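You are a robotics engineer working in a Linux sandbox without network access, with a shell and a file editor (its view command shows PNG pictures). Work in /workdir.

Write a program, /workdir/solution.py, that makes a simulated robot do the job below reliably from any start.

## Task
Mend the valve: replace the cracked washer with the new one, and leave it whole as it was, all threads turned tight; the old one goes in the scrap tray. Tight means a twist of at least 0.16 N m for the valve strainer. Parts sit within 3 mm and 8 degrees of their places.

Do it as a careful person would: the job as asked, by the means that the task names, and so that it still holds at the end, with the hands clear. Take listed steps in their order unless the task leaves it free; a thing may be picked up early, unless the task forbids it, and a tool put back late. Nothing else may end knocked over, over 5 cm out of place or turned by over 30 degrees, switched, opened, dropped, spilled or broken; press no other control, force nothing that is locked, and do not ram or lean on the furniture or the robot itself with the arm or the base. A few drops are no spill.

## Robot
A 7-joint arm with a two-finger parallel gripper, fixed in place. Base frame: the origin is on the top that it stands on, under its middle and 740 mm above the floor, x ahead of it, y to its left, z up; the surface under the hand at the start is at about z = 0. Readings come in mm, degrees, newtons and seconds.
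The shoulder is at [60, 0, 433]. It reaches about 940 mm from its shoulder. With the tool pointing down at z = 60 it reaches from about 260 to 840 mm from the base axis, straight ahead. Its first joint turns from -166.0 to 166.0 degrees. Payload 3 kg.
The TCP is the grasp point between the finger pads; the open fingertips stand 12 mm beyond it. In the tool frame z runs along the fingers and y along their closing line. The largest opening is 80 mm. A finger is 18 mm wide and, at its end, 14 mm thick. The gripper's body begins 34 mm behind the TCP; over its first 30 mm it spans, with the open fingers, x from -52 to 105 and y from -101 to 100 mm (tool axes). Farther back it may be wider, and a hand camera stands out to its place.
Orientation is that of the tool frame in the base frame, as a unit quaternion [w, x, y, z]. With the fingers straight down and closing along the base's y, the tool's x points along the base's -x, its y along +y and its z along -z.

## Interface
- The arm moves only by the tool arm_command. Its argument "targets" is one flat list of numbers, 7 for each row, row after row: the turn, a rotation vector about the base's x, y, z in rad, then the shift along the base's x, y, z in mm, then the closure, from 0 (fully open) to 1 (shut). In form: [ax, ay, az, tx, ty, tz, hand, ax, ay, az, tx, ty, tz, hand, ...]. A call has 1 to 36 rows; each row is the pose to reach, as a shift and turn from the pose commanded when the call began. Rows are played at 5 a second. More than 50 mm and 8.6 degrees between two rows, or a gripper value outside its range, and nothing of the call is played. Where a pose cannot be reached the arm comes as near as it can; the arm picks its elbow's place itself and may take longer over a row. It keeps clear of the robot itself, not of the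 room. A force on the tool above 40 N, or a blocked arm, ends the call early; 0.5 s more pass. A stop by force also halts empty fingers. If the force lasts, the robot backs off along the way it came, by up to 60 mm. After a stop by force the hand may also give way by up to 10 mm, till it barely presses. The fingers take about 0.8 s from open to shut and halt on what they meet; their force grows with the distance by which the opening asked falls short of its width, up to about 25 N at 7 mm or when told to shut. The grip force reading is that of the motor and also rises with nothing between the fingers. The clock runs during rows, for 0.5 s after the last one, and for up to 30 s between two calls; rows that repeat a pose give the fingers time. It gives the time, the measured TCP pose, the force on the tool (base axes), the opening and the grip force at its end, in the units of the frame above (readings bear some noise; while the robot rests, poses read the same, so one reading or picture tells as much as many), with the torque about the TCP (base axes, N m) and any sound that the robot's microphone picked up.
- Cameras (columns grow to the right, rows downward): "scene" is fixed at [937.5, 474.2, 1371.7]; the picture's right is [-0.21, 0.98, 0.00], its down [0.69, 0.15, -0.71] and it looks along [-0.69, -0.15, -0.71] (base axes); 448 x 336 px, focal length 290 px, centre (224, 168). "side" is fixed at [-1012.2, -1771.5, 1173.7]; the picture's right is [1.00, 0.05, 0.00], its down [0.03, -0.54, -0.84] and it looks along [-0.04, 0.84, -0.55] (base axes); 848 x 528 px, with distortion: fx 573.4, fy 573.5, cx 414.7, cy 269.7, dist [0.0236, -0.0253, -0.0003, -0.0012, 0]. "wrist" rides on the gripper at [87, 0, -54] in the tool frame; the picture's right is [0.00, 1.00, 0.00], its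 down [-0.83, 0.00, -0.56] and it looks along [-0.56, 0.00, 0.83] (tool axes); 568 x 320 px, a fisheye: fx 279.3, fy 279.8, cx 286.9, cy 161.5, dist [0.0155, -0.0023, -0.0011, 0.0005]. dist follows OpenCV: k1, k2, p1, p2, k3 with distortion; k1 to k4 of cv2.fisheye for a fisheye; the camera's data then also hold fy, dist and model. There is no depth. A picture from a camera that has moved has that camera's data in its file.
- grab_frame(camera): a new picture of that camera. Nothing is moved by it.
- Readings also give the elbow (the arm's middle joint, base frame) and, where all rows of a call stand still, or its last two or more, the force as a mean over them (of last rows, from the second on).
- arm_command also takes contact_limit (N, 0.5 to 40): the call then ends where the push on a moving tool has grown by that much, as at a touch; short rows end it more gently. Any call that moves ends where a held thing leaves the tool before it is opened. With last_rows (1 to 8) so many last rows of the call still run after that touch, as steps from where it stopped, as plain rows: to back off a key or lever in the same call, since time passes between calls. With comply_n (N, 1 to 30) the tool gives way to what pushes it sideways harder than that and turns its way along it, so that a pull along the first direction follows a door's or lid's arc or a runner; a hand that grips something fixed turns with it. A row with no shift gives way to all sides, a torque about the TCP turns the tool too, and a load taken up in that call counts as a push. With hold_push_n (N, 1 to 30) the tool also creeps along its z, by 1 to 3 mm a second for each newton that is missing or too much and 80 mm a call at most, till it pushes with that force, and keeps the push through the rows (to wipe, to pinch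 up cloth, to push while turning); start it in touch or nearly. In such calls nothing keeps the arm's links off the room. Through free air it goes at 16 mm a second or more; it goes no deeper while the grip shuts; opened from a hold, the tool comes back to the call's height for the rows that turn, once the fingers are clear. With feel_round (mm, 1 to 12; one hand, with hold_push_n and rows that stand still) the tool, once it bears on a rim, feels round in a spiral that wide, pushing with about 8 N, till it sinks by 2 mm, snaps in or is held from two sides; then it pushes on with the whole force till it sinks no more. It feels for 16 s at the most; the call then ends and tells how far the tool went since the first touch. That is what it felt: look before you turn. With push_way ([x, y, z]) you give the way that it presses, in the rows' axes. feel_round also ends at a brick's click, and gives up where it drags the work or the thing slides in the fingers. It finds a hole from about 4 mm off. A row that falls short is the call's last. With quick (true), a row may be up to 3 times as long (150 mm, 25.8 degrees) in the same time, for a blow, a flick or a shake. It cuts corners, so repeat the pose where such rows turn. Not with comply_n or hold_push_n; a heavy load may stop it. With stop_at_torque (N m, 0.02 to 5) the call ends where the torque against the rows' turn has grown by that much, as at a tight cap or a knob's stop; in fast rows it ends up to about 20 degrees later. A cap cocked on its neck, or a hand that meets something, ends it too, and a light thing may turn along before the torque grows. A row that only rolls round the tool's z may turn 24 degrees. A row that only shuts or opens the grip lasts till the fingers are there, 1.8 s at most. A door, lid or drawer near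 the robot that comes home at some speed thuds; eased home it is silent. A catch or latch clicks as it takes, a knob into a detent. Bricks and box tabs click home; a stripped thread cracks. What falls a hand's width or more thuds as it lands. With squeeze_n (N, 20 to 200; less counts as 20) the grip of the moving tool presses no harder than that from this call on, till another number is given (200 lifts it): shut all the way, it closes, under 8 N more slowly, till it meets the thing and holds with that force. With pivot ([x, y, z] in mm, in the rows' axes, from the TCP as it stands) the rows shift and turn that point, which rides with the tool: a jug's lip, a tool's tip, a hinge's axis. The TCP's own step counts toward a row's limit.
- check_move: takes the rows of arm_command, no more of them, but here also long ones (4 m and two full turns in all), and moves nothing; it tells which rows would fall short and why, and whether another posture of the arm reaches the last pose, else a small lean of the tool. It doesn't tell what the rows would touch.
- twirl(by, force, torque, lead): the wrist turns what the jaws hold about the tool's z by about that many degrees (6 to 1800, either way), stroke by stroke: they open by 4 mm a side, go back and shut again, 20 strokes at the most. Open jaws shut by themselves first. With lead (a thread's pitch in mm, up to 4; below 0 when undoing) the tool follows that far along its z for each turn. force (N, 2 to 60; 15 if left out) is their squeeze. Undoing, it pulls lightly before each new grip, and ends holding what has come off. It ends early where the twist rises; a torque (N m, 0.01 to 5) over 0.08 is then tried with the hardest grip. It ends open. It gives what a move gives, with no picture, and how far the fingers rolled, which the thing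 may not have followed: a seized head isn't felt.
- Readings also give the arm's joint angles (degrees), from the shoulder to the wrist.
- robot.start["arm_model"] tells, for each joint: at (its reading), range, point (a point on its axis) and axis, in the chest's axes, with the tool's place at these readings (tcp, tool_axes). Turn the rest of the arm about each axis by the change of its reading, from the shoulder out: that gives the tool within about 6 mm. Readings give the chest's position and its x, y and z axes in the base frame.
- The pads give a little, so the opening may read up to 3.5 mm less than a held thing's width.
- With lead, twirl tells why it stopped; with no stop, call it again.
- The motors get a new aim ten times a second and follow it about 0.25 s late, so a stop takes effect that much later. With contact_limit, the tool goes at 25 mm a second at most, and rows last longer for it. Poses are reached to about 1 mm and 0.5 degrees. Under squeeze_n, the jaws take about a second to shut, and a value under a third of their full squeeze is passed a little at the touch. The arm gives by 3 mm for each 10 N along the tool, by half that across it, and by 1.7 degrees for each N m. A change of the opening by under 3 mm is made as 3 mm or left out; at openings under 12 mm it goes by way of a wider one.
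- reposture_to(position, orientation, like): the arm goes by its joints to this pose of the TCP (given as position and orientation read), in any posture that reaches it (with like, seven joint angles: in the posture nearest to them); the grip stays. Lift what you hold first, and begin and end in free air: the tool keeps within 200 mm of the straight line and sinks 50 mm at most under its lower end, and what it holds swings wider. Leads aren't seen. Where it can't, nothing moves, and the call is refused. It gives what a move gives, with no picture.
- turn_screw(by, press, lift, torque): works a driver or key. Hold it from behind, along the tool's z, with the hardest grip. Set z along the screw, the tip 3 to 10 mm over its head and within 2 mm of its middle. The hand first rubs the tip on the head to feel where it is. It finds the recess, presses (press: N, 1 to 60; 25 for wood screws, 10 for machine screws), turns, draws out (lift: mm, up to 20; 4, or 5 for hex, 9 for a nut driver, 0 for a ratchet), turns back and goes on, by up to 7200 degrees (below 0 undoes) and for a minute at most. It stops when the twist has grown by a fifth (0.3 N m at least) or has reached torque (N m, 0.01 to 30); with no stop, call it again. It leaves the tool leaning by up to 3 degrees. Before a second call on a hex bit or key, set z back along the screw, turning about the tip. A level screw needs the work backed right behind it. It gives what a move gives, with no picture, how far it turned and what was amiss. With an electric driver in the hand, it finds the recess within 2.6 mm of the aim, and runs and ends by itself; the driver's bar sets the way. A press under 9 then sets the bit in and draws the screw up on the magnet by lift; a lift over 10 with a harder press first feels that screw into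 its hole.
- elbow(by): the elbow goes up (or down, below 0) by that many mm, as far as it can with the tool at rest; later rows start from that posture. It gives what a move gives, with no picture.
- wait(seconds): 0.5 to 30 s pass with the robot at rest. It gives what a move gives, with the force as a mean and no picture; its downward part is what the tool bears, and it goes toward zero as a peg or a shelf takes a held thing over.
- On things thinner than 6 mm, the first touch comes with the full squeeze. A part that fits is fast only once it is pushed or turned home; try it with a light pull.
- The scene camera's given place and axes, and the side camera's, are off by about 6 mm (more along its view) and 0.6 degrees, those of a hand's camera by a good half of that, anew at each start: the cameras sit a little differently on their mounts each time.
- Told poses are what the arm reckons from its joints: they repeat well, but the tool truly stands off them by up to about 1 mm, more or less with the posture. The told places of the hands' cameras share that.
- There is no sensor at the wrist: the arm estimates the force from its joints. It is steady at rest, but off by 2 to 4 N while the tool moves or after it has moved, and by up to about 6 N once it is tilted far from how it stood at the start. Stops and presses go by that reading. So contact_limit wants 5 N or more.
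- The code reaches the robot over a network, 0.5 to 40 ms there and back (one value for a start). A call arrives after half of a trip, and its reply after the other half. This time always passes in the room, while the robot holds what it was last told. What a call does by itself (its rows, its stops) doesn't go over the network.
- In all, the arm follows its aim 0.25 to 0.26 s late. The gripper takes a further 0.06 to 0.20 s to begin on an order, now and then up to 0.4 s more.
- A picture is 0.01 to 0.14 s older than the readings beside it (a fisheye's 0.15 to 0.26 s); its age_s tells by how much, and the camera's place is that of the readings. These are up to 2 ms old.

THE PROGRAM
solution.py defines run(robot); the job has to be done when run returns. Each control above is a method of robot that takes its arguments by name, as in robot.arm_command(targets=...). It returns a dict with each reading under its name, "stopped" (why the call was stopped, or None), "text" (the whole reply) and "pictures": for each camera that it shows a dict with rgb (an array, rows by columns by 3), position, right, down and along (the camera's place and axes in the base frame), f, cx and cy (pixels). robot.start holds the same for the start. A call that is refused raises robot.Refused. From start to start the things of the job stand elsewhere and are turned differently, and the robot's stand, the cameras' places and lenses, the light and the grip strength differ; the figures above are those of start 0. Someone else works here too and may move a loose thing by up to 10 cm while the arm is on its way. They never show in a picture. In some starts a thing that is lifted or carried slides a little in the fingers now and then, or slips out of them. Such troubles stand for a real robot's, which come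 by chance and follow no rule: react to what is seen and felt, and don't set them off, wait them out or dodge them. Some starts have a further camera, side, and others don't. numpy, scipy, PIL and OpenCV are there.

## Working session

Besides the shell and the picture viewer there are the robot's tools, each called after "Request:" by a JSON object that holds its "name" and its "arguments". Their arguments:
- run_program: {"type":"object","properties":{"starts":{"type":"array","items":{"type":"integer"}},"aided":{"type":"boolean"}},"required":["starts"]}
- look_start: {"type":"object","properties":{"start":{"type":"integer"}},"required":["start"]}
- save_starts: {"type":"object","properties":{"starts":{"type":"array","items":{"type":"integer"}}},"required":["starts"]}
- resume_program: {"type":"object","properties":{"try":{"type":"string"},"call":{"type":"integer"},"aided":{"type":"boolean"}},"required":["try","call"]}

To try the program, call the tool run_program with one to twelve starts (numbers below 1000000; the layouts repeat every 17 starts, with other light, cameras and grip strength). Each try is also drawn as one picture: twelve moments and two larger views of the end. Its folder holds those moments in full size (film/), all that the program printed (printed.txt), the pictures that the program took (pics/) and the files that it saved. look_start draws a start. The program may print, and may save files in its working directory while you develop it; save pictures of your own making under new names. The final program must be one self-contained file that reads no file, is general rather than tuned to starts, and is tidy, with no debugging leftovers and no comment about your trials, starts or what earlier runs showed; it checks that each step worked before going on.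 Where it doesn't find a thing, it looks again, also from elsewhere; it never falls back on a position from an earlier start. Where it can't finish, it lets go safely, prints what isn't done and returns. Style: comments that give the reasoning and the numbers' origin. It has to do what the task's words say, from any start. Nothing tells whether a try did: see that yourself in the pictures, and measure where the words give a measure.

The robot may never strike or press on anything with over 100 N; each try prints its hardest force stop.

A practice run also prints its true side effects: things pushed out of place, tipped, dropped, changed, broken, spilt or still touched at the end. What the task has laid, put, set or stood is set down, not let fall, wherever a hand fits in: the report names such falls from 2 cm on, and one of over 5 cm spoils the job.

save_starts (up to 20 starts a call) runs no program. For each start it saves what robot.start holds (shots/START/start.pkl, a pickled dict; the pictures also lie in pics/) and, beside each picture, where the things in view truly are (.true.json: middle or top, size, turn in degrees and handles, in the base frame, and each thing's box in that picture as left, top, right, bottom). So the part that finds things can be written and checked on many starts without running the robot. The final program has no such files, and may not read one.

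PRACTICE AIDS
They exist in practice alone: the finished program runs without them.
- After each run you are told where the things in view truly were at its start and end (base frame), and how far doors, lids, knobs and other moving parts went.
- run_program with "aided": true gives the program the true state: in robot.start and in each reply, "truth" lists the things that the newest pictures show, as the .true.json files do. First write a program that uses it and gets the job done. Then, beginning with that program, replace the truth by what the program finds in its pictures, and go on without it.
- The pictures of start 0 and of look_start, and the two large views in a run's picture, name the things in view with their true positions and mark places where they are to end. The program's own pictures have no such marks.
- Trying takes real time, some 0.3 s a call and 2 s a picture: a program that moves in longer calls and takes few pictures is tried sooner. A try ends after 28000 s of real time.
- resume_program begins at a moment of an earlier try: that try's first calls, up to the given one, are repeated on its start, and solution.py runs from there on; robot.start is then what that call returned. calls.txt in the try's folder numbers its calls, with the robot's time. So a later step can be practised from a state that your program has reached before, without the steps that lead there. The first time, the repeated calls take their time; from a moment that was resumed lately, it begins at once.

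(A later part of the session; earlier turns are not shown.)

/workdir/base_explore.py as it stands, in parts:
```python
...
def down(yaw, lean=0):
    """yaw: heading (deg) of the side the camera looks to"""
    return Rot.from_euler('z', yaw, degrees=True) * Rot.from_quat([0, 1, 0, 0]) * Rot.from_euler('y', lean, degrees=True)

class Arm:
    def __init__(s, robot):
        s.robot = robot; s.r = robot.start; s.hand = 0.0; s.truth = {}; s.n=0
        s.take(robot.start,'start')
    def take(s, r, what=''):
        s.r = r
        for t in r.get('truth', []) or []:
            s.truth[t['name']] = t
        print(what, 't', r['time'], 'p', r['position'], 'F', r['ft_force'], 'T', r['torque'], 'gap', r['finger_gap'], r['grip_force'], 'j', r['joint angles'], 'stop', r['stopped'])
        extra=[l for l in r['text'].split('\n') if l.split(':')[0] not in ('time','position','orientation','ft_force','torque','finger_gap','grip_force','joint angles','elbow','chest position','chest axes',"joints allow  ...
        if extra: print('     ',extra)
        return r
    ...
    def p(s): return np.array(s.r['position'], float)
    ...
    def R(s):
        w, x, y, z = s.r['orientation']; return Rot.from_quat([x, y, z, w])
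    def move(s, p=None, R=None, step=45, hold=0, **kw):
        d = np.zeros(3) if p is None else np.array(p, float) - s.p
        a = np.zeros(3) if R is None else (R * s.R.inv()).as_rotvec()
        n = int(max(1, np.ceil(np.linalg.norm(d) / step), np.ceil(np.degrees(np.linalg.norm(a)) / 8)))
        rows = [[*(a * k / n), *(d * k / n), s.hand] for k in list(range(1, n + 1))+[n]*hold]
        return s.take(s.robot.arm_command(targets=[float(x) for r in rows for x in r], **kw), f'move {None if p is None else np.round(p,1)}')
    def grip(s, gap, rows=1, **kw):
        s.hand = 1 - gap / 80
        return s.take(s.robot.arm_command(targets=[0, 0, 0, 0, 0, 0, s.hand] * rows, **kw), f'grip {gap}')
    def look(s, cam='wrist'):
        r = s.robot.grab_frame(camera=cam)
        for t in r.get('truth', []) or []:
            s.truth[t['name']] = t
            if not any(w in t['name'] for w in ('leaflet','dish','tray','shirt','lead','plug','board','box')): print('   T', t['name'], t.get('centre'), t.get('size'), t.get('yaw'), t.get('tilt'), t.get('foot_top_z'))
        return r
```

```bash
cd /workdir/runs/003_start4; grep -v '^   T [fn]' printed.txt | head -50; ls pics/*.png; cd /workdir; cat > mont.py <<'E'
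import sys,glob,cv2,numpy as np,os
def mont(files,out,cols=3,scale=1,crop=None):
    ims=[]
    for f in files:
        im=cv2.imread(f) if isinstance(f,str) else f
        if isinstance(f,str):
            if im.shape[:2]!=(320,568): im=cv2.resize(im,(568,320))
            if crop: im=im[crop[1]:crop[3],crop[0]:crop[2]]
        im=cv2.resize(im,None,fx=scale,fy=scale,interpolation=cv2.INTER_CUBIC if scale>=1 else cv2.INTER_AREA)
        if isinstance(f,str): cv2.putText(im,os.path.basename(f)[:3],(5,20),0,.6,(0,255,255),2)
        ims.append(im)
    while len(ims)%cols: ims.append(ims[0]*0)
    cv2.imwrite(out,np.vstack([np.hstack(ims[k:k+cols]) for k in range(0,len(ims),cols)]))
if __name__=='__main__':
    d=glob.glob(f'/workdir/runs/{sys.argv[1]}*')[0]
    fs=sorted(glob.glob(d+'/pics/*wrist.png'))
    if len(sys.argv)>2: fs=eval('fs['+sys.argv[2]+']')
    mont(fs,'/workdir/v/m.png',int(sys.argv[3]) if len(sys.argv)>3 else 3,float(sys.argv[4]) if len(sys.argv)>4 else 1, eval(sys.argv[5]) if len(sys.argv)>5 else None)
E
python3 mont.py 003 -10: 3
```

```text
start t 77.2 p [480.8, 181.2, 119.0] F [0.5, -0.6, -1.0] T [-0.06, -0.06, -0.1] gap 66.0 0.0 j [7.3, 26.0, 12.0, 142.0, -19.0, 13.6, -54.9] stop None
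      ['taken']
twirl t 113.2 p [480.7, 179.9, 127.0] F [-0.6, -0.1, -1.5] T [0.05, -0.13, -0.02] gap 52.0 19.1 j [-30.0, 35.7, 44.0, 138.2, -61.0, 27.6, -196.1] stop it has come off its thread and is still held
      ['fingers rolled: -530.0', 'strokes: 4', 'stopped: it has come off its thread and is still held']
   T valve strainer [481.0, 180.0, 106.0] [52.0, 52.0, 73.0] 141.0 1 [68.0, 143.0]
move [480.7 179.9 157. ] t 115.0 p [480.6, 179.9, 157.2] F [-0.5, -0.2, -1.8] T [-0.04, -0.12, -0.16] gap 51.9 28.6 j [-34.8, 31.5, 50.1, 140.4, -54.8, 29.3, -200.3] stop None
   T valve strainer [481.0, 180.0, 136.0] [52.0, 52.0, 73.0] 141.0 1 [99.0, 173.0]
   T cracked washer [481.0, 181.0, 80.0] [33.0, 33.0, 9.0] -30.0 0 [76.0, 85.0]
move [480.6 179.9 212.2] t 117.8 p [480.9, 179.4, 211.8] F [-0.3, 1.1, -0.3] T [-0.13, -0.17, -0.11] gap 52.0 29.0 j [-50.9, 29.2, 68.3, 142.3, -49.4, 36.7, -204.4] stop None
   T valve poppet [481.0, 181.0, 93.0] [35.0, 35.0, 16.0] -30.0 0 [85.0, 101.0]
   T valve spring [481.0, 181.0, 113.0] [14.0, 14.0, 25.0] -30.0 0 [101.0, 126.0]
   T valve strainer [481.0, 180.0, 191.0] [52.0, 52.0, 73.0] 141.0 1 [153.0, 228.0]
   T cracked washer [481.0, 181.0, 80.0] [33.0, 33.0, 9.0] -30.0 0 [76.0, 85.0]
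   T valve poppet [481.0, 181.0, 93.0] [35.0, 35.0, 16.0] -30.0 0 [85.0, 101.0]
   T valve spring [481.0, 181.0, 113.0] [14.0, 14.0, 25.0] -30.0 0 [101.0, 126.0]
   T valve strainer [481.0, 180.0, 191.0] [52.0, 52.0, 73.0] 141.0 1 [153.0, 228.0]
   T cracked washer [481.0, 181.0, 80.0] [33.0, 33.0, 9.0] -30.0 0 [76.0, 85.0]
move [611 101 205] t 122.8 p [611.0, 101.4, 205.5] F [-0.2, 0.0, -1.3] T [-0.18, -0.11, 0.06] gap 52.0 29.4 j [-20.2, 26.2, 29.9, 124.3, -22.6, 34.8, -66.1] stop None
   T valve poppet [481.0, 181.0, 93.0] [35.0, 35.0, 16.0] -30.0 0 [85.0, 101.0]
   T valve spring [481.0, 181.0, 113.0] [14.0, 14.0, 25.0] -30.0 0 [101.0, 126.0]
   T valve strainer [611.0, 101.0, 184.0] [52.0, 52.0, 73.0] -29.0 1 [147.0, 221.0]
   T cracked washer [481.0, 181.0, 80.0] [33.0, 33.0, 9.0] -30.0 0 [76.0, 85.0]
move [611 101  70] t 124.2 p [611.5, 101.6, 70.2] F [0.5, 0.0, -0.5] T [-0.1, -0.02, -0.1] gap 52.0 29.0 j [-11.0, 44.3, 18.0, 117.9, -33.8, 22.8, -58.5] stop None
move [611 101  50] t 126.4 p [611.1, 101.0, 58.4] F [0.5, -0.4, 1.2] T [0.07, -0.05, 0.06] gap 52.0 29.2 j [-10.3, 45.9, 17.2, 117.0, -34.3, 22.0, -58.1] stop stopped in row 9: the force on the tool changed by as much as was asked; the commanded pose now lies on the row's line, as far along as the tool got
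      ["stopped in row 9: the force on the tool changed by as much as was asked; the commanded pose now lies on the row's line, as far along as the tool got"]
   T valve poppet [481.0, 181.0, 93.0] [35.0, 35.0, 16.0] -30.0 0 [85.0, 101.0]
   T valve spring [481.0, 181.0, 113.0] [14.0, 14.0, 25.0] -30.0 0 [101.0, 126.0]
   T valve strainer [611.0, 101.0, 37.0] [52.0, 52.0, 73.0] -29.0 1 [0.0, 74.0]
   T cracked washer [481.0, 181.0, 80.0] [33.0, 33.0, 9.0] -30.0 0 [76.0, 85.0]
   T pin tin [890.0, 200.0, -192.0] [68.0, 44.0, 18.0] 94.0 0 [-201.0, -183.0]
grip 80 t 127.5 p [611.1, 101.0, 58.3] F [0.8, -0.6, 1.1] T [0.07, -0.05, 0.05] gap 80.0 0.1 j [-10.3, 45.9, 17.2, 117.0, -34.3, 22.0, -58.1] stop None
      ['mean force: [0.72, -0.5, 1.13]']
   T valve poppet [481.0, 181.0, 93.0] [35.0, 35.0, 16.0] -30.0 0 [85.0, 101.0]
   T valve spring [481.0, 181.0, 113.0] [14.0, 14.0, 25.0] -30.0 0 [101.0, 126.0]
   T valve strainer [612.0, 100.0, 37.0] [52.0, 52.0, 73.0] -29.0 0 [0.0, 73.0]
   T cracked washer [481.0, 181.0, 80.0] [33.0, 33.0, 9.0] -30.0 0 [76.0, 85.0]
   T pin tin [890.0, 200.0, -192.0] [68.0, 44.0, 18.0] 94.0 0 [-201.0, -183.0]
move [611 101 200] t 128.9 p [610.2, 100.6, 199.6] F [-0.2, 0.1, -0.4] T [0.24, 0.02, 0.03] gap 80.0 0.1 j [-19.8, 26.8, 29.3, 124.4, -23.0, 34.0, -66.1] stop None
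   T valve poppet [481.0, 181.0, 93.0] [35.0, 35.0, 16.0] -30.0 0 [85.0, 101.0]
   T valve spring [481.0, 181.0, 113.0] [14.0, 14.0, 25.0] -30.0 0 [101.0, 126.0]
   T valve strainer [612.0, 100.0, 37.0] [52.0, 52.0, 73.0] -29.0 0 [0.0, 73.0]
   T cracked washer [481.0, 181.0, 80.0] [33.0, 33.0, 9.0] -30.0 0 [76.0, 85.0]
move [481 181 200] t 130.2 p [481.1, 180.9, 200.0] F [0.0, 0.0, 0.4] T [0.02, -0.09, -0.06] gap 80.0 0.0 j [-15.0, 14.1, 35.2, 144.9, -19.8, 24.7, -54.7] stop None
   T valve poppet [481.0, 181.0, 93.0] [35.0, 35.0, 16.0] -30.0 0 [85.0, 101.0]
   T valve spring [481.0, 181.0, 113.0] [14.0, 14.0, 25.0] -30.0 0 [101.0, 126.0]
   T valve strainer [612.0, 100.0, 37.0] [52.0, 52.0, 73.0] -29.0 0 [0.0, 73.0]
   T cracked washer [481.0, 181.0, 80.0] [33.0, 33.0, 9.0] -30.0 0 [76.0, 85.0]
move [481 181 150] t 131.2 p [481.7, 181.3, 150.0] F [0.7, 0.9, 1.4] T [-0.29, 0.05, 0.15] gap 80.0 0.1 j [-8.4, 22.9, 26.4, 142.4, -30.8, 19.6, -46.8] stop None
   T valve poppet [481.0, 181.0, 93.0] [35.0, 35.0, 16.0] -30.0 0 [85.0, 101.0]
   T valve spring [481.0, 181.0, 113.0] [14.0, 14.0, 25.0] -30.0 0 [101.0, 126.0]
pics/013_wrist.png
pics/016_wrist.png
pics/018_wrist.png
pics/020_wrist.png
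pics/021_side.png
pics/024_wrist.png
pics/027_wrist.png
pics/029_wrist.png
pics/031_wrist.png
pics/034_wrist.png
pics/036_wrist.png
pics/038_wrist.png
pics/041_wrist.png
pics/042_side.png
```

View /workdir/v/m.png

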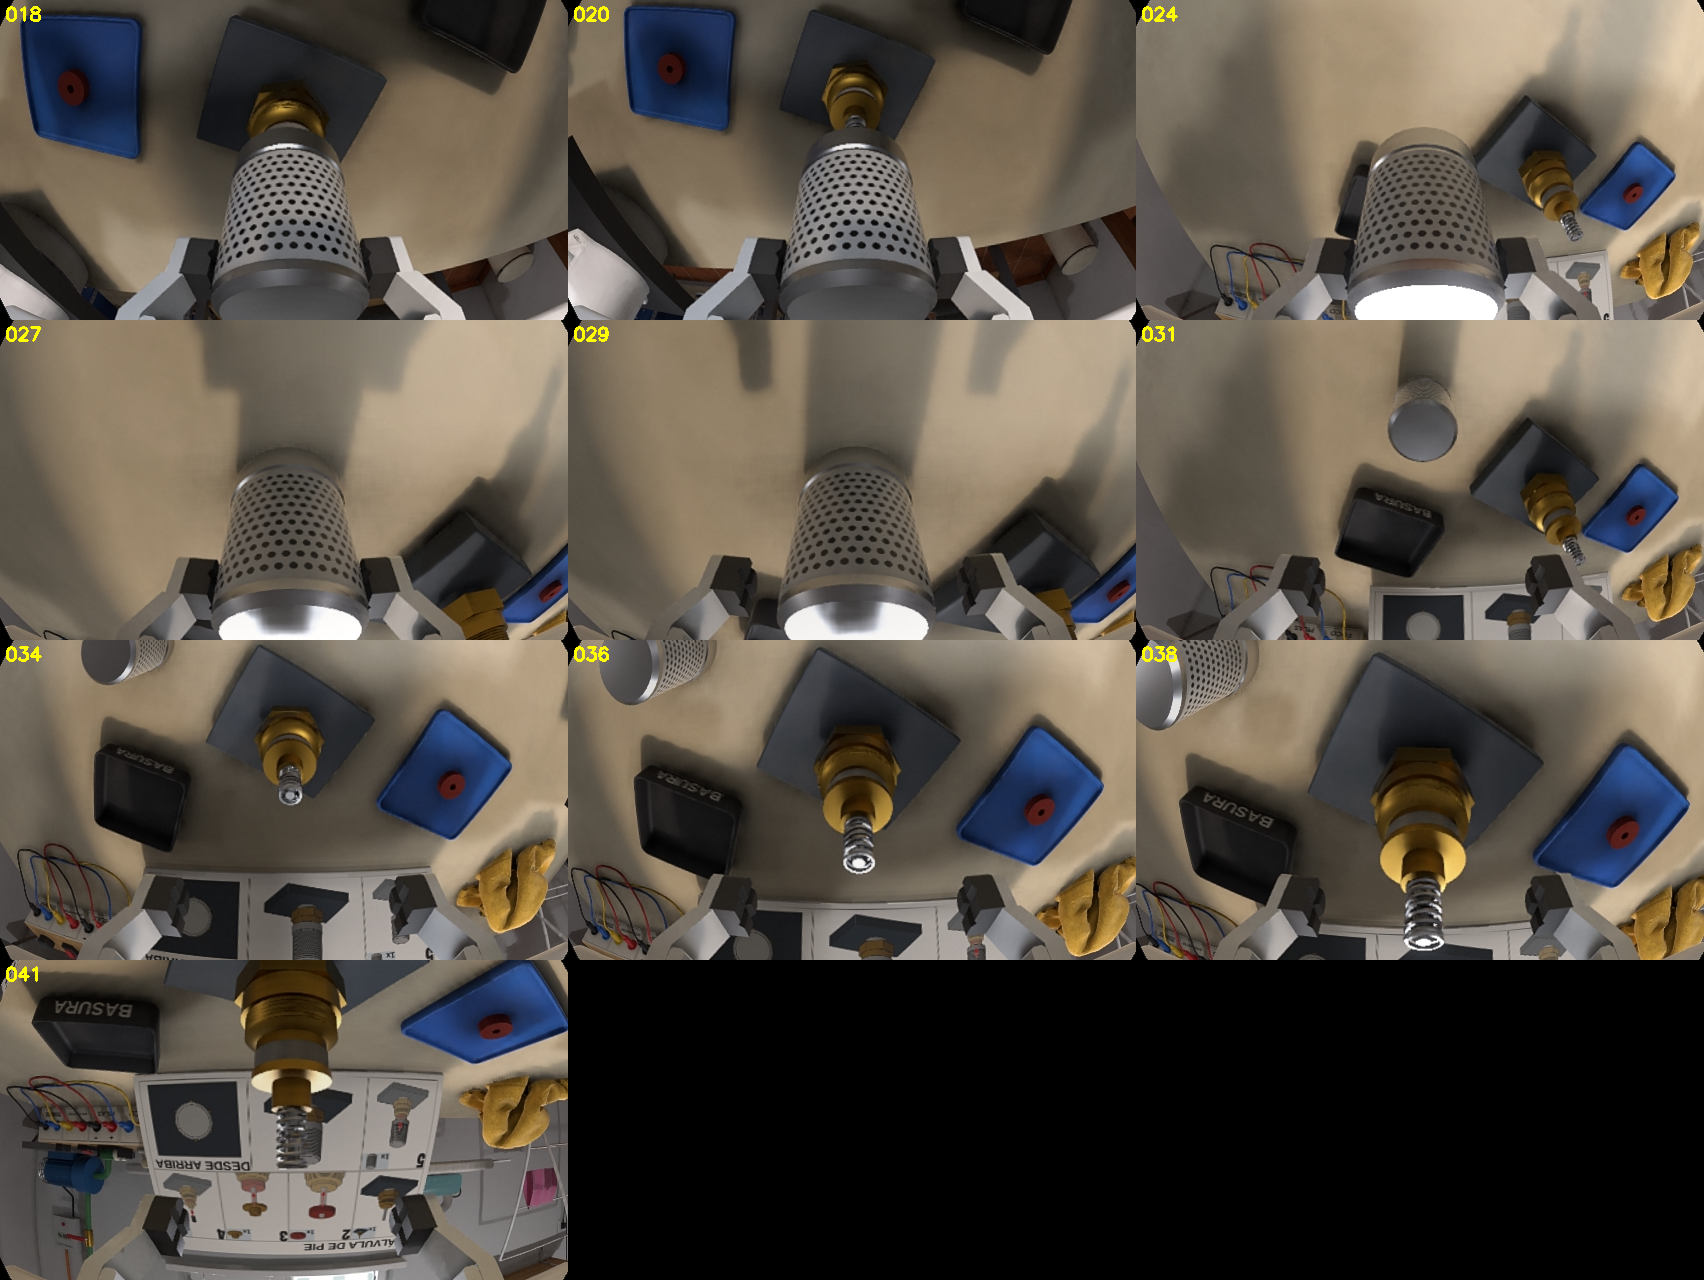

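```bash
cd /workdir; python3 - <<'E'
s=open('base_explore.py').read()
s=s.replace("class Arm:","""_log=open('log.txt','a')
_print=print
def print(*a): _print(*a,file=_log,flush=True)

class Arm:""")
s=s.replace("'p', r['position'],","'p', r['position'], 'z', np.round(np.degrees(s.R.apply([0,0,1])[:2]),2),")
s+='''    def fine(s, p, R, n=3, tol=.25):
        s.move(p, R)
        for i in range(n):
            if np.abs(s.p-p).max()<tol: break
            s.move(p, R)
'''
open('base_explore.py','w').write(s)
E
cat runs/003_start4/calls.txt | tail -8; cp base_explore.py solution.py; cat >> solution.py <<'E'

def run(robot):
    a = Arm(robot)
    v = np.array([481,181]); yaw=92; R=down(yaw)
    at = lambda z, d=(0,0): np.array([v[0]+d[0], v[1]+d[1], z])
    for name,z,foot,w,d,floor in (('spring',120,101,14,(-150,20),4),('poppet',99,85,35,(-30,-130),0),('washer',93,76,33,(169,85),4)):
        print('=====',name)
        a.move(at(160),R); a.grip(w+16)
        a.move(at(z+8),R,contact_limit=8); a.move(at(z),R,step=2,contact_limit=6); a.fine(at(z),R); a.look()
        a.grip(0,rows=3,squeeze_n=20); a.look()
        a.move(a.p+[0,0,125-foot+3],contact_limit=8); a.look()
        a.move(a.p+[0,0,17],contact_limit=8); a.look()
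        a.move(at(a.p[2],d),R,step=25); a.move(at(z-foot+floor+8,d),R,step=25); a.look()
        a.move(at(z-foot+floor+.5,d),R,step=2,contact_limit=6)
        a.grip(w+16); a.look()
        a.move(a.p+[0,0,40]); a.look()
        a.move(at(160,d)); a.look()
    a.move(at(160),R); a.look()
    a.move(at(130),R); a.look()
    a.fine(at(115),R); a.look()
    a.grip(0,rows=3); a.look(); a.grip(20,rows=3)
    a.fine(at(115,(1.5,0)),R); a.grip(20,rows=3);a.grip(0,rows=3); a.grip(20,rows=3)
    a.fine(at(115,(-1.5,0)),R); a.grip(20,rows=3);a.grip(0,rows=3); a.grip(60,rows=3)
    a.move(at(95),R); a.move(at(84),R,step=1,contact_limit=6); a.grip(60,rows=3); a.look()
    a.move(at(150))
    a.move(at(135,(0,-20)), down(yaw,-45)); a.look()
E
```

```text
29 131.2 s arm_command
30 131.3 s grab_frame
31 132.0 s arm_command
32 132.0 s grab_frame
33 132.8 s arm_command
34 134.5 s arm_command
35 134.5 s grab_frame
36 134.5 s grab_frame
```

Request:
{"name": "resume_program", "arguments": {"try": "003_start4", "call": 33, "aided": true}}

```text
start 4: the program ran to its end; ended at 231 s after 108 calls; force stops 0; side effects: none; picture: runs/004_start4/film.png
truly, at the start (base frame, mm): foot valve middle [481.0, 181.0, 63.0], turned -30.0 degrees; new washer middle [294.0, 235.0, 9.0], turned -112.0 degrees; valve strainer middle [481.0, 181.0, 95.0], turned -30.0 degrees; scrap tray inside top [650.0, 266.0, 4.0], turned -22.0 degrees; foot valve leaflet middle [472.0, 479.0, 133.0], turned 2.0 degrees; valve parts dish middle [294.0, 235.0, 5.0], turned -22.0 degrees; scrap tray middle [650.0, 266.0, 13.0], turned -22.0 degrees
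truly, at the end (base frame, mm): foot valve middle [467.0, 143.0, 63.0], turned -7.0 degrees; new washer middle [294.0, 235.0, 9.0], turned -112.0 degrees; valve poppet middle [468.0, 144.0, 93.0], turned 4.0 degrees; valve spring middle [331.0, 201.0, 17.0], turned -27.0 degrees; valve strainer middle [612.0, 100.0, 37.0], turned -29.0 degrees; cracked washer middle [468.0, 144.0, 81.0], turned -2.0 degrees; scrap tray inside top [650.0, 266.0, 4.0], turned -22.0 degrees; scrap tray middle [650.0, 266.0, 13.0], turned -22.0 degrees; valve parts dish middle [294.0, 235.0, 5.0], turned -22.0 degrees; foot valve leaflet middle [472.0, 479.0, 133.0], turned 2.0 degrees; pink sewing box left front ear middle [394.0, 99.0, -203.0], turned to -0.0 degrees (shut 90.0, open 0.0); pink sewing box left side middle [272.0, 99.0, -203.0], turned to 0.0 degrees (shut 90.0, open 0.0)
truly, parts that move: pink sewing box left front ear turns from 90 (shut) to 0 (open) degrees: -0 at the start, -0 to -0 on the way, -0 at the end; pink sewing box left side turns from 90 (shut) to 0 (open) degrees: 0 at the start, 0 to 0 on the way, 0 at the end; pink sewing box left back ear turns from 90 (shut) to 0 (open) degrees: 0 at the start, 0 to 0 on the way, 0 at the end; pink sewing box left lid wing turns from 90 (shut) to 0 (open) degrees: 0 at the start, 0 to 0 on the way, 0 at the end
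```

```bash
cd /workdir/runs/004_start4; grep -v 'T new\|T valve strainer\|mean force' log.txt | sed 's/ j \[.*\] stop/ stop/; s/ T \[[^]]*\]//' | awk '!/^   T/ || !seen[$0]++' | cut -c1-170 | head -70; cd /workdir; python3 mont.py 004 :12 3
```

```text
start t 132.8 p [480.1, 181.0, 150.5] z [-0.08  0.08] F [-0.2, 1.0, -0.2] gap 80.0 0.1 stop None
===== spring
move [481 181 160] t 133.5 p [482.4, 181.1, 159.8] z [-0.08  0.08] F [0.2, 0.2, 0.1] gap 80.0 0.3 stop None
grip 30 t 134.8 p [482.4, 181.1, 159.6] z [-0.08  0.08] F [0.2, 0.4, 0.0] gap 30.4 0.0 stop None
move [481 181 128] t 136.6 p [480.2, 180.7, 128.7] z [ 0.09 -0.24] F [0.9, -0.3, 1.0] gap 30.4 0.1 stop None
move [481 181 120] t 138.1 p [481.7, 181.2, 119.5] z [ 0.17 -0.16] F [1.4, -0.4, 1.2] gap 30.4 0.1 stop None
move [481 181 120] t 138.9 p [481.4, 181.0, 120.7] z [-0.17  0.16] F [1.0, -0.5, 0.2] gap 30.4 0.1 stop None
move [481 181 120] t 139.6 p [480.1, 181.1, 119.4] z [-0.17  0.16] F [0.9, -0.9, 0.7] gap 30.4 0.0 stop None
move [481 181 120] t 140.3 p [481.4, 181.3, 120.0] z [ 0.16 -0.16] F [0.1, -1.0, -0.1] gap 30.4 0.1 stop None
move [481 181 120] t 141.1 p [481.0, 180.7, 120.3] z [ 0.17 -0.16] F [0.2, -0.2, -0.3] gap 30.4 0.1 stop None
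   T foot valve [481.0, 181.0, 63.0] [120.0, 100.0, 125.0] -30.0 0 [0.0, 125.0]
   T valve poppet [481.0, 181.0, 93.0] [35.0, 35.0, 16.0] -30.0 0 [85.0, 101.0]
   T valve spring [481.0, 181.0, 113.0] [14.0, 14.0, 25.0] -30.0 0 [101.0, 126.0]
   T cracked washer [481.0, 181.0, 80.0] [33.0, 33.0, 9.0] -30.0 0 [76.0, 85.0]
grip 0 t 143.0 p [481.0, 180.9, 120.4] z [ 0.17 -0.16] F [-0.3, 0.1, -0.3] gap 13.3 19.0 stop None
   T valve spring [481.0, 181.0, 114.0] [14.0, 14.0, 25.0] -29.0 0 [101.0, 126.0]
   T cracked washer [481.0, 181.0, 81.0] [33.0, 33.0, 9.0] -30.0 0 [76.0, 85.0]
move [481.  180.9 147.4] t 144.7 p [481.3, 180.3, 147.3] z [ 0.25 -0.24] F [-0.5, -0.6, -0.7] gap 13.3 19.1 stop None
   T valve spring [481.0, 180.0, 140.0] [14.0, 14.0, 25.0] -29.0 0 [128.0, 153.0]
move [481.3 180.3 164.3] t 145.9 p [480.4, 180.7, 163.9] z [ 0.25 -0.24] F [0.9, 0.8, -0.5] gap 13.3 19.1 stop None
   T valve spring [480.0, 180.0, 157.0] [14.0, 14.0, 25.0] -29.0 0 [145.0, 170.0]
move [331.  201.  163.9] t 147.9 p [331.1, 200.7, 163.4] z [-0.17  0.16] F [2.1, 0.2, -0.2] gap 13.3 19.2 stop None
move [331 201  31] t 149.6 p [331.8, 201.0, 31.9] z [-0.17  0.16] F [-0.1, 0.6, -0.8] gap 13.3 18.7 stop None
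   T valve spring [332.0, 201.0, 25.0] [14.0, 14.0, 25.0] -29.0 0 [12.0, 37.0]
   T jupiter ball [328.0, 113.0, -354.0] [46.0, 46.0, 61.0] -160.0 0 [-384.0, -323.0]
   T uranus ball [411.0, 192.0, -361.0] [32.0, 32.0, 47.0] -60.0 0 [-384.0, -337.0]
   T mercury ball [328.0, 192.0, -368.0] [18.0, 18.0, 33.0] 0.0 0 [-384.0, -351.0]
move [331.  201.   23.5] t 151.5 p [331.0, 201.8, 23.2] z [ 0.24 -0.08] F [-0.1, 0.4, 0.9] gap 13.3 18.7 stop stopped in row 5: the force on the tool changed by as much a
      ["stopped in row 5: the force on the tool changed by as much as was asked; the commanded pose now lies on the row's line, as far along as the tool got"]
grip 30 t 152.5 p [331.0, 201.8, 23.2] z [ 0.24 -0.08] F [-0.3, 0.5, 0.7] gap 30.3 0.1 stop None
   T valve spring [331.0, 201.0, 17.0] [14.0, 14.0, 25.0] -27.0 0 [4.0, 29.0]
move [331.  201.8  63.2] t 153.2 p [331.0, 201.7, 64.1] z [ 0.41 -0.24] F [0.3, -0.5, -0.6] gap 30.3 0.1 stop None
move [331 201 160] t 154.6 p [330.7, 200.5, 158.8] z [ 0.16 -0.16] F [0.0, -0.4, 0.4] gap 30.3 0.0 stop None
===== poppet
move [481 181 160] t 156.1 p [480.6, 181.0, 159.8] z [-0.24  0.08] F [-1.2, 0.3, 0.3] gap 30.3 0.0 stop None
grip 51 t 157.0 p [480.5, 181.1, 159.7] z [-0.24  0.08] F [-1.0, 0.2, 0.2] gap 51.3 0.1 stop None
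move [481 181 107] t 159.7 p [481.3, 180.6, 107.4] z [0.24 0.09] F [0.4, 0.4, 1.0] gap 51.3 0.0 stop None
move [481 181  99] t 161.2 p [481.1, 181.9, 99.2] z [0.24 0.09] F [1.9, 0.0, 0.4] gap 51.3 0.0 stop None
move [481 181  99] t 161.9 p [481.4, 180.3, 99.3] z [-0.16 -0.16] F [0.9, 0.1, 0.9] gap 51.3 0.1 stop None
move [481 181  99] t 162.6 p [480.4, 181.3, 99.3] z [-0.16 -0.16] F [0.6, 0.1, 1.1] gap 51.3 0.0 stop None
move [481 181  99] t 163.4 p [480.5, 181.1, 98.1] z [0.32 0.17] F [0.9, -0.3, 0.8] gap 51.3 0.1 stop None
move [481 181  99] t 164.1 p [482.3, 180.7, 99.3] z [-0.41  0.07] F [0.3, -0.4, 1.0] gap 51.3 0.0 stop None
grip 0 t 166.1 p [481.6, 180.9, 98.4] z [-0.57  0.07] F [0.4, 0.1, 1.5] gap 34.0 18.9 stop None
   T valve poppet [482.0, 181.0, 93.0] [35.0, 35.0, 16.0] -29.0 1 [85.0, 101.0]
   T cracked washer [482.0, 181.0, 81.0] [33.0, 33.0, 9.0] -30.0 0 [76.0, 85.0]
move [481.6 180.9 141.4] t 167.2 p [481.4, 181.0, 117.3] z [-0.41  0.07] F [-1.0, -0.4, 0.8] gap 21.8 0.0 stop stopped in row 1: the held thing left the tool; the command
      ['stopped in row 1: the held thing left the tool; the commanded pose is now the measured one']
   T cracked washer [482.0, 180.0, 81.0] [33.0, 33.0, 9.0] -30.0 0 [76.0, 85.0]
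move [481.4 181.  134.3] t 168.3 p [480.6, 180.4, 121.3] z [-0.24  0.08] F [-2.7, -0.6, 2.3] gap 6.9 22.5 stop stopped in row 1: the force on the tool changed by as much 
      ["stopped in row 1: the force on the tool changed by as much as was asked; the commanded pose now lies on the row's line, as far along as the tool got"]
   T cracked washer [481.0, 180.0, 81.0] [33.0, 33.0, 9.0] -30.0 0 [76.0, 85.0]
move [451.   51.  121.3] t 169.9 p [456.5, 71.1, 120.6] z [-0.41  0.24] F [-0.3, 1.0, 0.6] gap 0.0 0.2 stop stopped in row 6: the held thing left the tool; the commanded 
      ['stopped in row 6: the held thing left the tool; the commanded pose is now the measured one']
move [451  51  22] t 171.4 p [450.8, 50.7, 21.7] z [0.08 0.24] F [-0.5, -0.2, 1.3] gap 0.0 0.1 stop None
   T foot valve [467.0, 143.0, 63.0] [120.0, 100.0, 125.0] -7.0 0 [0.0, 125.0]
   T brass thumb nut [411.0, 113.0, -377.0] [30.0, 30.0, 14.0] -90.0 0 [-384.0, -370.0]
   T inlaid panel [510.0, 235.0, -352.0] [261.0, 8.0, 63.0] 90.0 0 [-384.0, -321.0]
move [451.   51.   14.5] t 172.8 p [450.6, 51.7, 14.3] z [-0.16 -0.16] F [0.3, -0.5, -0.3] gap 0.0 0.1 stop None
grip 51 t 173.9 p [451.1, 51.2, 15.0] z [-0.16 -0.16] F [0.5, -0.5, 0.3] gap 50.5 0.1 stop None
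   T mars ball [245.0, 113.0, -366.0] [21.0, 21.0, 36.0] 150.0 0 [-384.0, -348.0]
move [451.1  51.2  55. ] t 174.7 p [450.1, 51.1, 54.4] z [-0.08 -0.24] F [0.1, 0.1, 0.3] gap 50.5 0.0 stop None
move [451  51 160] t 175.8 p [451.3, 51.1, 160.9] z [-0.16 -0.16] F [0.4, 0.1, 0.1] gap 50.5 0.0 stop None
   T valve poppet [468.0, 144.0, 93.0] [35.0, 35.0, 16.0] 4.0 0 [85.0, 101.0]
   T cracked washer [468.0, 144.0, 81.0] [33.0, 33.0, 9.0] -2.0 0 [76.0, 85.0]
===== washer
move [481 181 160] t 177.0 p [482.3, 181.8, 159.8] z [ 0.   -0.16] F [1.0, -1.1, 1.5] gap 50.5 0.3 stop None
grip 49 t 177.7 p [481.9, 181.4, 159.6] z [0.16 0.  ] F [0.7, -1.0, 1.4] gap 50.5 0.0 stop None
move [481 181 101] t 180.6 p [480.6, 180.4, 100.6] z [0.08 0.08] F [0.6, 0.7, 1.1] gap 50.5 0.1 stop None
move [481 181  93] t 181.9 p [480.9, 181.7, 93.1] z [0.08 0.08] F [0.8, 1.2, 0.7] gap 50.5 0.0 stop None
move [481 181  93] t 182.7 p [481.8, 181.0, 93.3] z [-0.32 -0.33] F [0.3, 1.4, 0.5] gap 50.5 0.1 stop None
```

View /workdir/v/m.png

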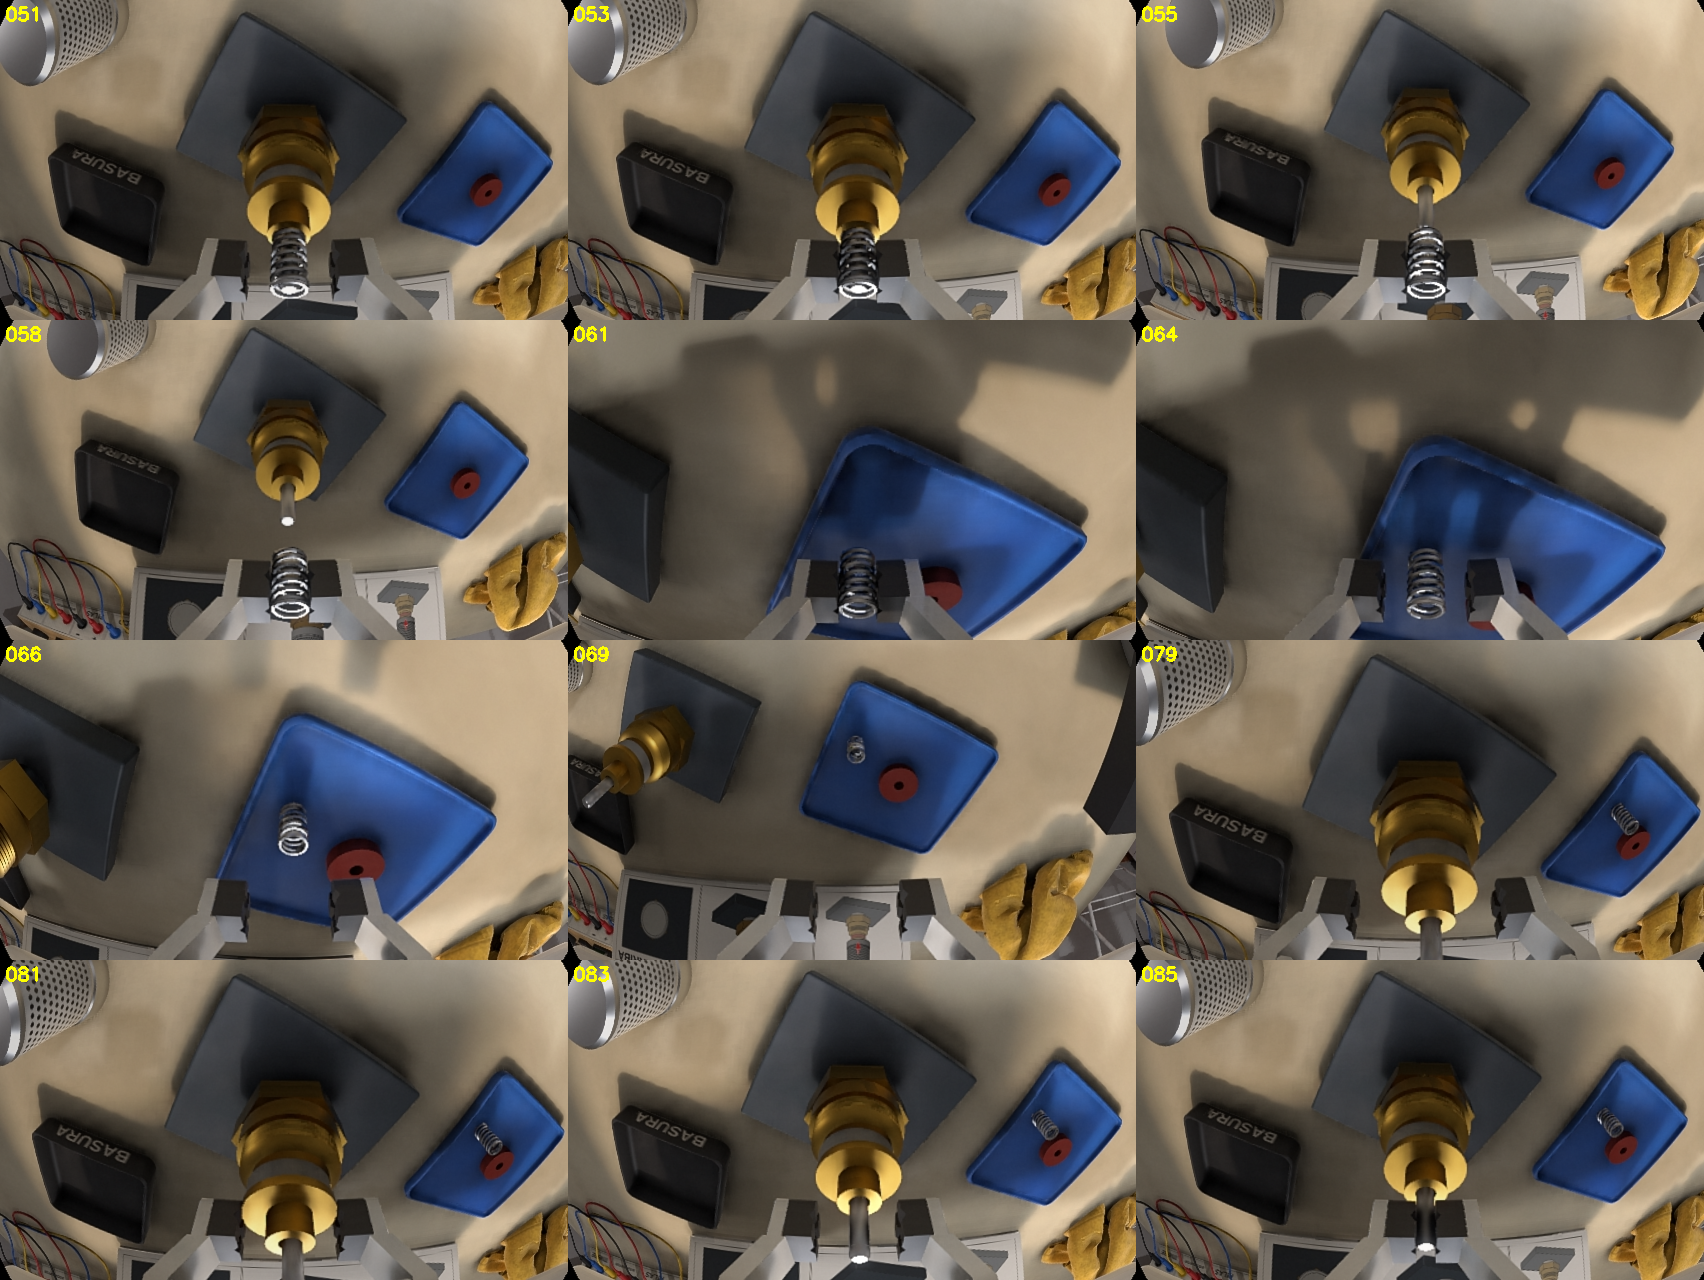

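```bash
cd /workdir; cp base_explore.py solution.py; cat >> solution.py <<'E'

def run(robot):
    a = Arm(robot)
    c = a.p.copy(); rec=[]
    def rel(d, tag, rows=1, hold=0, **kw):
        nonlocal c
        d=np.array(d,float)
        r=robot.arm_command(targets=[float(x) for k in list(range(1,rows+1))+[rows]*hold for x in [0,0,0,*(d*k/rows),0]], **kw)
        c=c+d
        rec.append((tag,d,np.array(r['position'])-c,r['orientation'],r['ft_force'],r['joint angles']))
    rel([40,-170,0],'go',5); rel([0,0,-130],'go',5)
    for i in range(6): rel([0,0,0],'zero')
    for i in range(10): rel([0,0,-.1],'z.1')
    for i in range(10): rel([.3,0,0],'x.3')
    for i in range(10): rel([-.3,0,0],'x-.3')
    for i in range(10): rel([0,0,-1],'z1')
    for i in range(10): rel([0,0,-3],'z3')
    for i in range(10): rel([0,0,10*(-1)**i],'z10')
    for i in range(10): rel([0,0,10*(-1)**i],'z10slow',10,3)
    for i in range(10): rel([0,0,10*(-1)**i],'z10cl',5,contact_limit=6)
    for i in range(6): rel([10*(-1)**i,0,0],'x10')
    pickle.dump(rec,open('rec.pkl','wb'))
E
```

```text
(no output)
```

Request:
{"name": "run_program", "arguments": {"starts": [4], "aided": true}}

```text
start 4: the program ran to its end; ended at 102 s after 94 calls; force stops 0; side effects: none; picture: runs/005_start4/film.png
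truly, at the start (base frame, mm): foot valve middle [481.0, 181.0, 63.0], turned -30.0 degrees; new washer middle [294.0, 235.0, 9.0], turned -112.0 degrees; valve strainer middle [481.0, 181.0, 95.0], turned -30.0 degrees; scrap tray inside top [650.0, 266.0, 4.0], turned -22.0 degrees; foot valve leaflet middle [472.0, 479.0, 133.0], turned 2.0 degrees; valve parts dish middle [294.0, 235.0, 5.0], turned -22.0 degrees; scrap tray middle [650.0, 266.0, 13.0], turned -22.0 degrees
truly, at the end (base frame, mm): foot valve middle [481.0, 181.0, 63.0], turned -30.0 degrees; new washer middle [294.0, 235.0, 9.0], turned -112.0 degrees; valve strainer middle [481.0, 181.0, 95.0], turned -30.0 degrees; scrap tray inside top [650.0, 266.0, 4.0], turned -22.0 degrees; scrap tray middle [650.0, 266.0, 13.0], turned -22.0 degrees; valve parts dish middle [294.0, 235.0, 5.0], turned -22.0 degrees; foot valve leaflet middle [472.0, 479.0, 133.0], turned 2.0 degrees; pink sewing box left front ear middle [394.0, 99.0, -203.0], turned to -0.0 degrees (shut 90.0, open 0.0); pink sewing box left side middle [272.0, 99.0, -203.0], turned to 0.0 degrees (shut 90.0, open 0.0)
truly, parts that move: pink sewing box left front ear turns from 90 (shut) to 0 (open) degrees: -0 at the start, -0 to -0 on the way, -0 at the end; pink sewing box left side turns from 90 (shut) to 0 (open) degrees: 0 at the start, 0 to 0 on the way, 0 at the end
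```

```bash
cd /workdir; python3 -c "
import pickle,numpy as np,itertools,glob
rec=pickle.load(open(sorted(glob.glob('runs/*/rec.pkl'))[-1],'rb'))
for tag,g in itertools.groupby(rec,lambda r:r[0]):
    g=list(g); print(tag)
    for k in range(3): print('   ','xyz'[k],' '.join('%5.1f'%r[2][k] for r in g),'  F',' '.join('%4.1f'%r[4][k] for r in g))
    print('    q',' '.join('%d,%d'%(r[3][0]*1000,r[3][3]*1000) for r in g))
"
```

```text
go
    x  -0.2   0.4   F -0.5  1.3
    y  -0.3   0.4   F  0.3 -0.5
    z  -0.3  -0.7   F -0.3  1.8
    q 0,2 0,0
zero
    x   0.1   0.2   0.2   0.2   0.2   0.2   F  1.3  1.3  1.3  1.4  1.3  1.3
    y   0.6   0.5   0.5   0.5   0.5   0.5   F -0.4 -0.5 -0.3 -0.4 -0.4 -0.4
    z  -0.4  -0.4  -0.4  -0.4  -0.4  -0.4   F  1.8  2.0  1.7  1.8  2.0  1.9
    q 0,0 0,0 0,0 0,0 0,0 0,0
z.1
    x   0.2   0.2   0.2   0.2   0.2   0.2   0.2   0.2   0.1   0.2   F  1.3  1.4  1.3  1.3  1.2  1.3  1.3  1.3  1.8  1.7
    y   0.5   0.5   0.5   0.5   0.5   0.5   0.5   0.5   0.3   0.3   F -0.3 -0.3 -0.3 -0.5 -0.5 -0.3 -0.4 -0.4  0.1  0.1
    z  -0.3  -0.2  -0.1  -0.0   0.1   0.2   0.3   0.4  -0.3  -0.1   F  2.0  1.9  2.0  2.0  2.0  2.0  1.9  2.0  1.7  1.5
    q 0,0 0,0 0,0 0,0 0,0 0,0 0,0 0,0 0,0 0,0
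x.3
    x  -0.1  -0.4  -0.7   0.5   0.3  -0.0  -0.3  -0.6   0.5   0.2   F  1.7  1.6  1.5  1.4  1.4  1.3  1.3  1.2  1.7  1.6
    y   0.3   0.3   0.3   0.3   0.4   0.4   0.4   0.4   0.4   0.5   F -0.1 -0.1  0.0  0.0 -0.1  0.0  0.0  0.0  0.2  0.2
    z  -0.1  -0.1  -0.1  -0.3  -0.2  -0.2  -0.2  -0.2  -0.5  -0.4   F  1.6  1.7  1.6  1.2  1.4  1.2  1.2  1.4  1.5  1.4
    q 0,0 0,0 0,0 0,0 0,0 0,0 0,0 0,0 0,0 0,0
x-.3
    x   0.5   0.8  -0.5  -0.2   0.1   0.4   0.7  -0.3  -0.1   0.2   F  1.5  1.5  1.5  1.4  1.5  1.5  1.5  1.3  1.4  1.4
    y   0.5   0.5   0.3   0.3   0.3   0.3   0.3   0.2   0.1   0.1   F  0.2  0.2  0.1  0.1  0.0  0.0  0.0 -0.1  0.0  0.0
    z  -0.4  -0.4  -0.5  -0.6  -0.6  -0.6  -0.6  -0.6  -0.7  -0.7   F  1.7  1.5  1.0  1.2  1.1  1.3  1.2  1.0  0.8  1.0
    q 0,0 0,0 0,0 0,0 0,0 0,0 0,0 0,0 0,0 0,0
z1
    x   0.2   0.3   0.4   0.4   0.5   0.3   0.3   0.5   0.4   0.5   F  1.3  1.7  1.8  1.2  1.5  1.7  1.1  1.2  0.9  1.3
    y   0.1   0.1   0.2   0.1  -0.1   0.0   0.2   0.2   0.0  -0.1   F -0.1 -0.3  0.0 -0.2 -0.3 -0.2 -0.3 -0.1  0.1  0.3
    z   0.3  -0.1  -0.4  -0.3  -0.2  -0.5  -0.7  -0.4  -0.4  -0.6   F  0.9  1.2  1.2  1.4  1.5  1.5  1.0  1.2  0.8  0.6
    q 0,0 0,0 0,0 0,0 0,0 0,0 0,0 0,0 0,0 0,0
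z3
    x   0.4   0.5   0.3   0.2   0.3  -0.2   0.2   0.4   0.1   0.0   F  1.4  0.9  0.4  0.1 -0.3 -0.3  0.4 -0.1  0.3  0.4
    y  -0.2   0.0  -0.2  -0.3  -0.2   0.0   0.2   0.2   0.2   0.1   F  0.1  0.2  0.1 -0.2 -0.4  0.0 -0.2 -0.4  0.1 -0.3
    z  -0.6   0.3  -0.2   0.3  -0.2  -0.5  -0.1  -0.1  -0.0  -0.0   F  0.7  1.2  1.6  1.2  1.2  0.6  0.5  0.9  0.9  0.7
    q 0,0 0,0 0,0 0,0 0,0 0,0 0,0 0,0 0,0 0,0
z10
    x  -0.1   0.6   0.0   0.3  -0.2  -0.1   0.1   0.0  -0.2  -0.4   F  0.4  0.8  0.5  0.4 -0.6  0.7  0.3  0.9  0.1  0.2
    y   0.1   0.3   0.3   0.3  -0.2   0.2   0.0   0.3   0.6   0.0   F  0.2  0.0 -0.1  0.8  0.4  0.8  0.0  1.1  1.4  0.5
    z  -0.7  -0.4   0.3  -0.3  -0.1  -0.3  -0.3  -0.2   0.1  -0.7   F  0.0  1.5 -0.2  0.7  0.2  1.5 -0.4  1.2 -0.5  1.1
    q 0,0 0,0 0,0 0,0 0,0 0,0 0,0 0,0 0,0 0,0
z10slow
    x  -0.1  -0.3  -0.1   0.1   0.0  -0.4  -0.1  -0.4   0.1   0.0   F  0.6  1.4  0.5  0.4  0.1  1.0  0.0 -0.8  0.1  0.3
    y   0.6   0.0   0.0   0.1   0.3   0.2   0.0   0.0   0.4   0.4   F  0.2  1.7  0.8  0.2 -0.4 -0.4 -0.4 -0.1 -0.7 -0.6
    z  -0.2   0.1  -0.6  -0.1  -0.6  -0.1  -0.1   0.3  -0.1  -0.5   F -1.1  1.2 -0.1  1.4  0.5  1.5  0.4  0.8 -0.3  1.3
    q 0,0 0,0 0,0 0,0 0,0 0,0 0,0 0,0 0,0 0,0
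z10cl
    x   0.0   0.1  -0.1  -0.1  -0.3   0.2   0.0   0.1  -0.1  -0.3   F  1.0  0.5  0.9  1.1  0.2  0.8 -0.2  0.6  0.8  0.0
    y   0.4   0.3   0.3   0.1   0.2   0.2   0.4   0.4   0.3   0.0   F  0.6  1.5  1.3 -0.1 -0.2 -0.4 -0.6 -0.1  0.6  0.4
    z  -0.1   0.4  -0.3   0.2   0.1   0.2  -0.2  -0.0  -0.1   0.2   F  0.2  1.8 -0.7  1.8  0.6  0.9 -1.4  1.6 -0.1  1.1
    q 0,0 0,0 0,0 0,0 0,0 0,0 0,0 0,0 0,0 0,0
x10
    x   0.1   0.0  -0.2   0.2   0.1  -0.3   F  0.0  0.4 -0.9  0.2 -0.7  0.9
    y   0.2   0.2  -0.1   0.3  -0.1  -0.2   F -0.1 -0.4  0.1 -0.4 -0.7 -0.3
    z  -0.8  -0.3  -0.4  -0.2  -0.5  -0.0   F  1.4  0.8  0.9  1.3  1.9  1.6
    q 0,0 1,0 0,0 0,0 -1,0 0,0
```

```bash
cd /workdir; python3 -c "
import cv2,numpy as np
def c(f,x,y,w,h,s): return cv2.resize(cv2.imread(f)[y:y+h,x:x+w],None,fx=s,fy=s,interpolation=cv2.INTER_CUBIC)
g=lambda im:(255*(im/255.)**.6).astype(np.uint8)
a=c('runs/003_start4/pics/041_wrist.png',215,0,150,225,4)
b=c('runs/004_start4/pics/079_wrist.png',215,95,150,225,4)
d=c('runs/004_start4/pics/066_wrist.png',295,170,100,150,6)
cv2.imwrite('v/z.png',g(np.hstack([a,b,d])))
"
```

```text
(no output)
```

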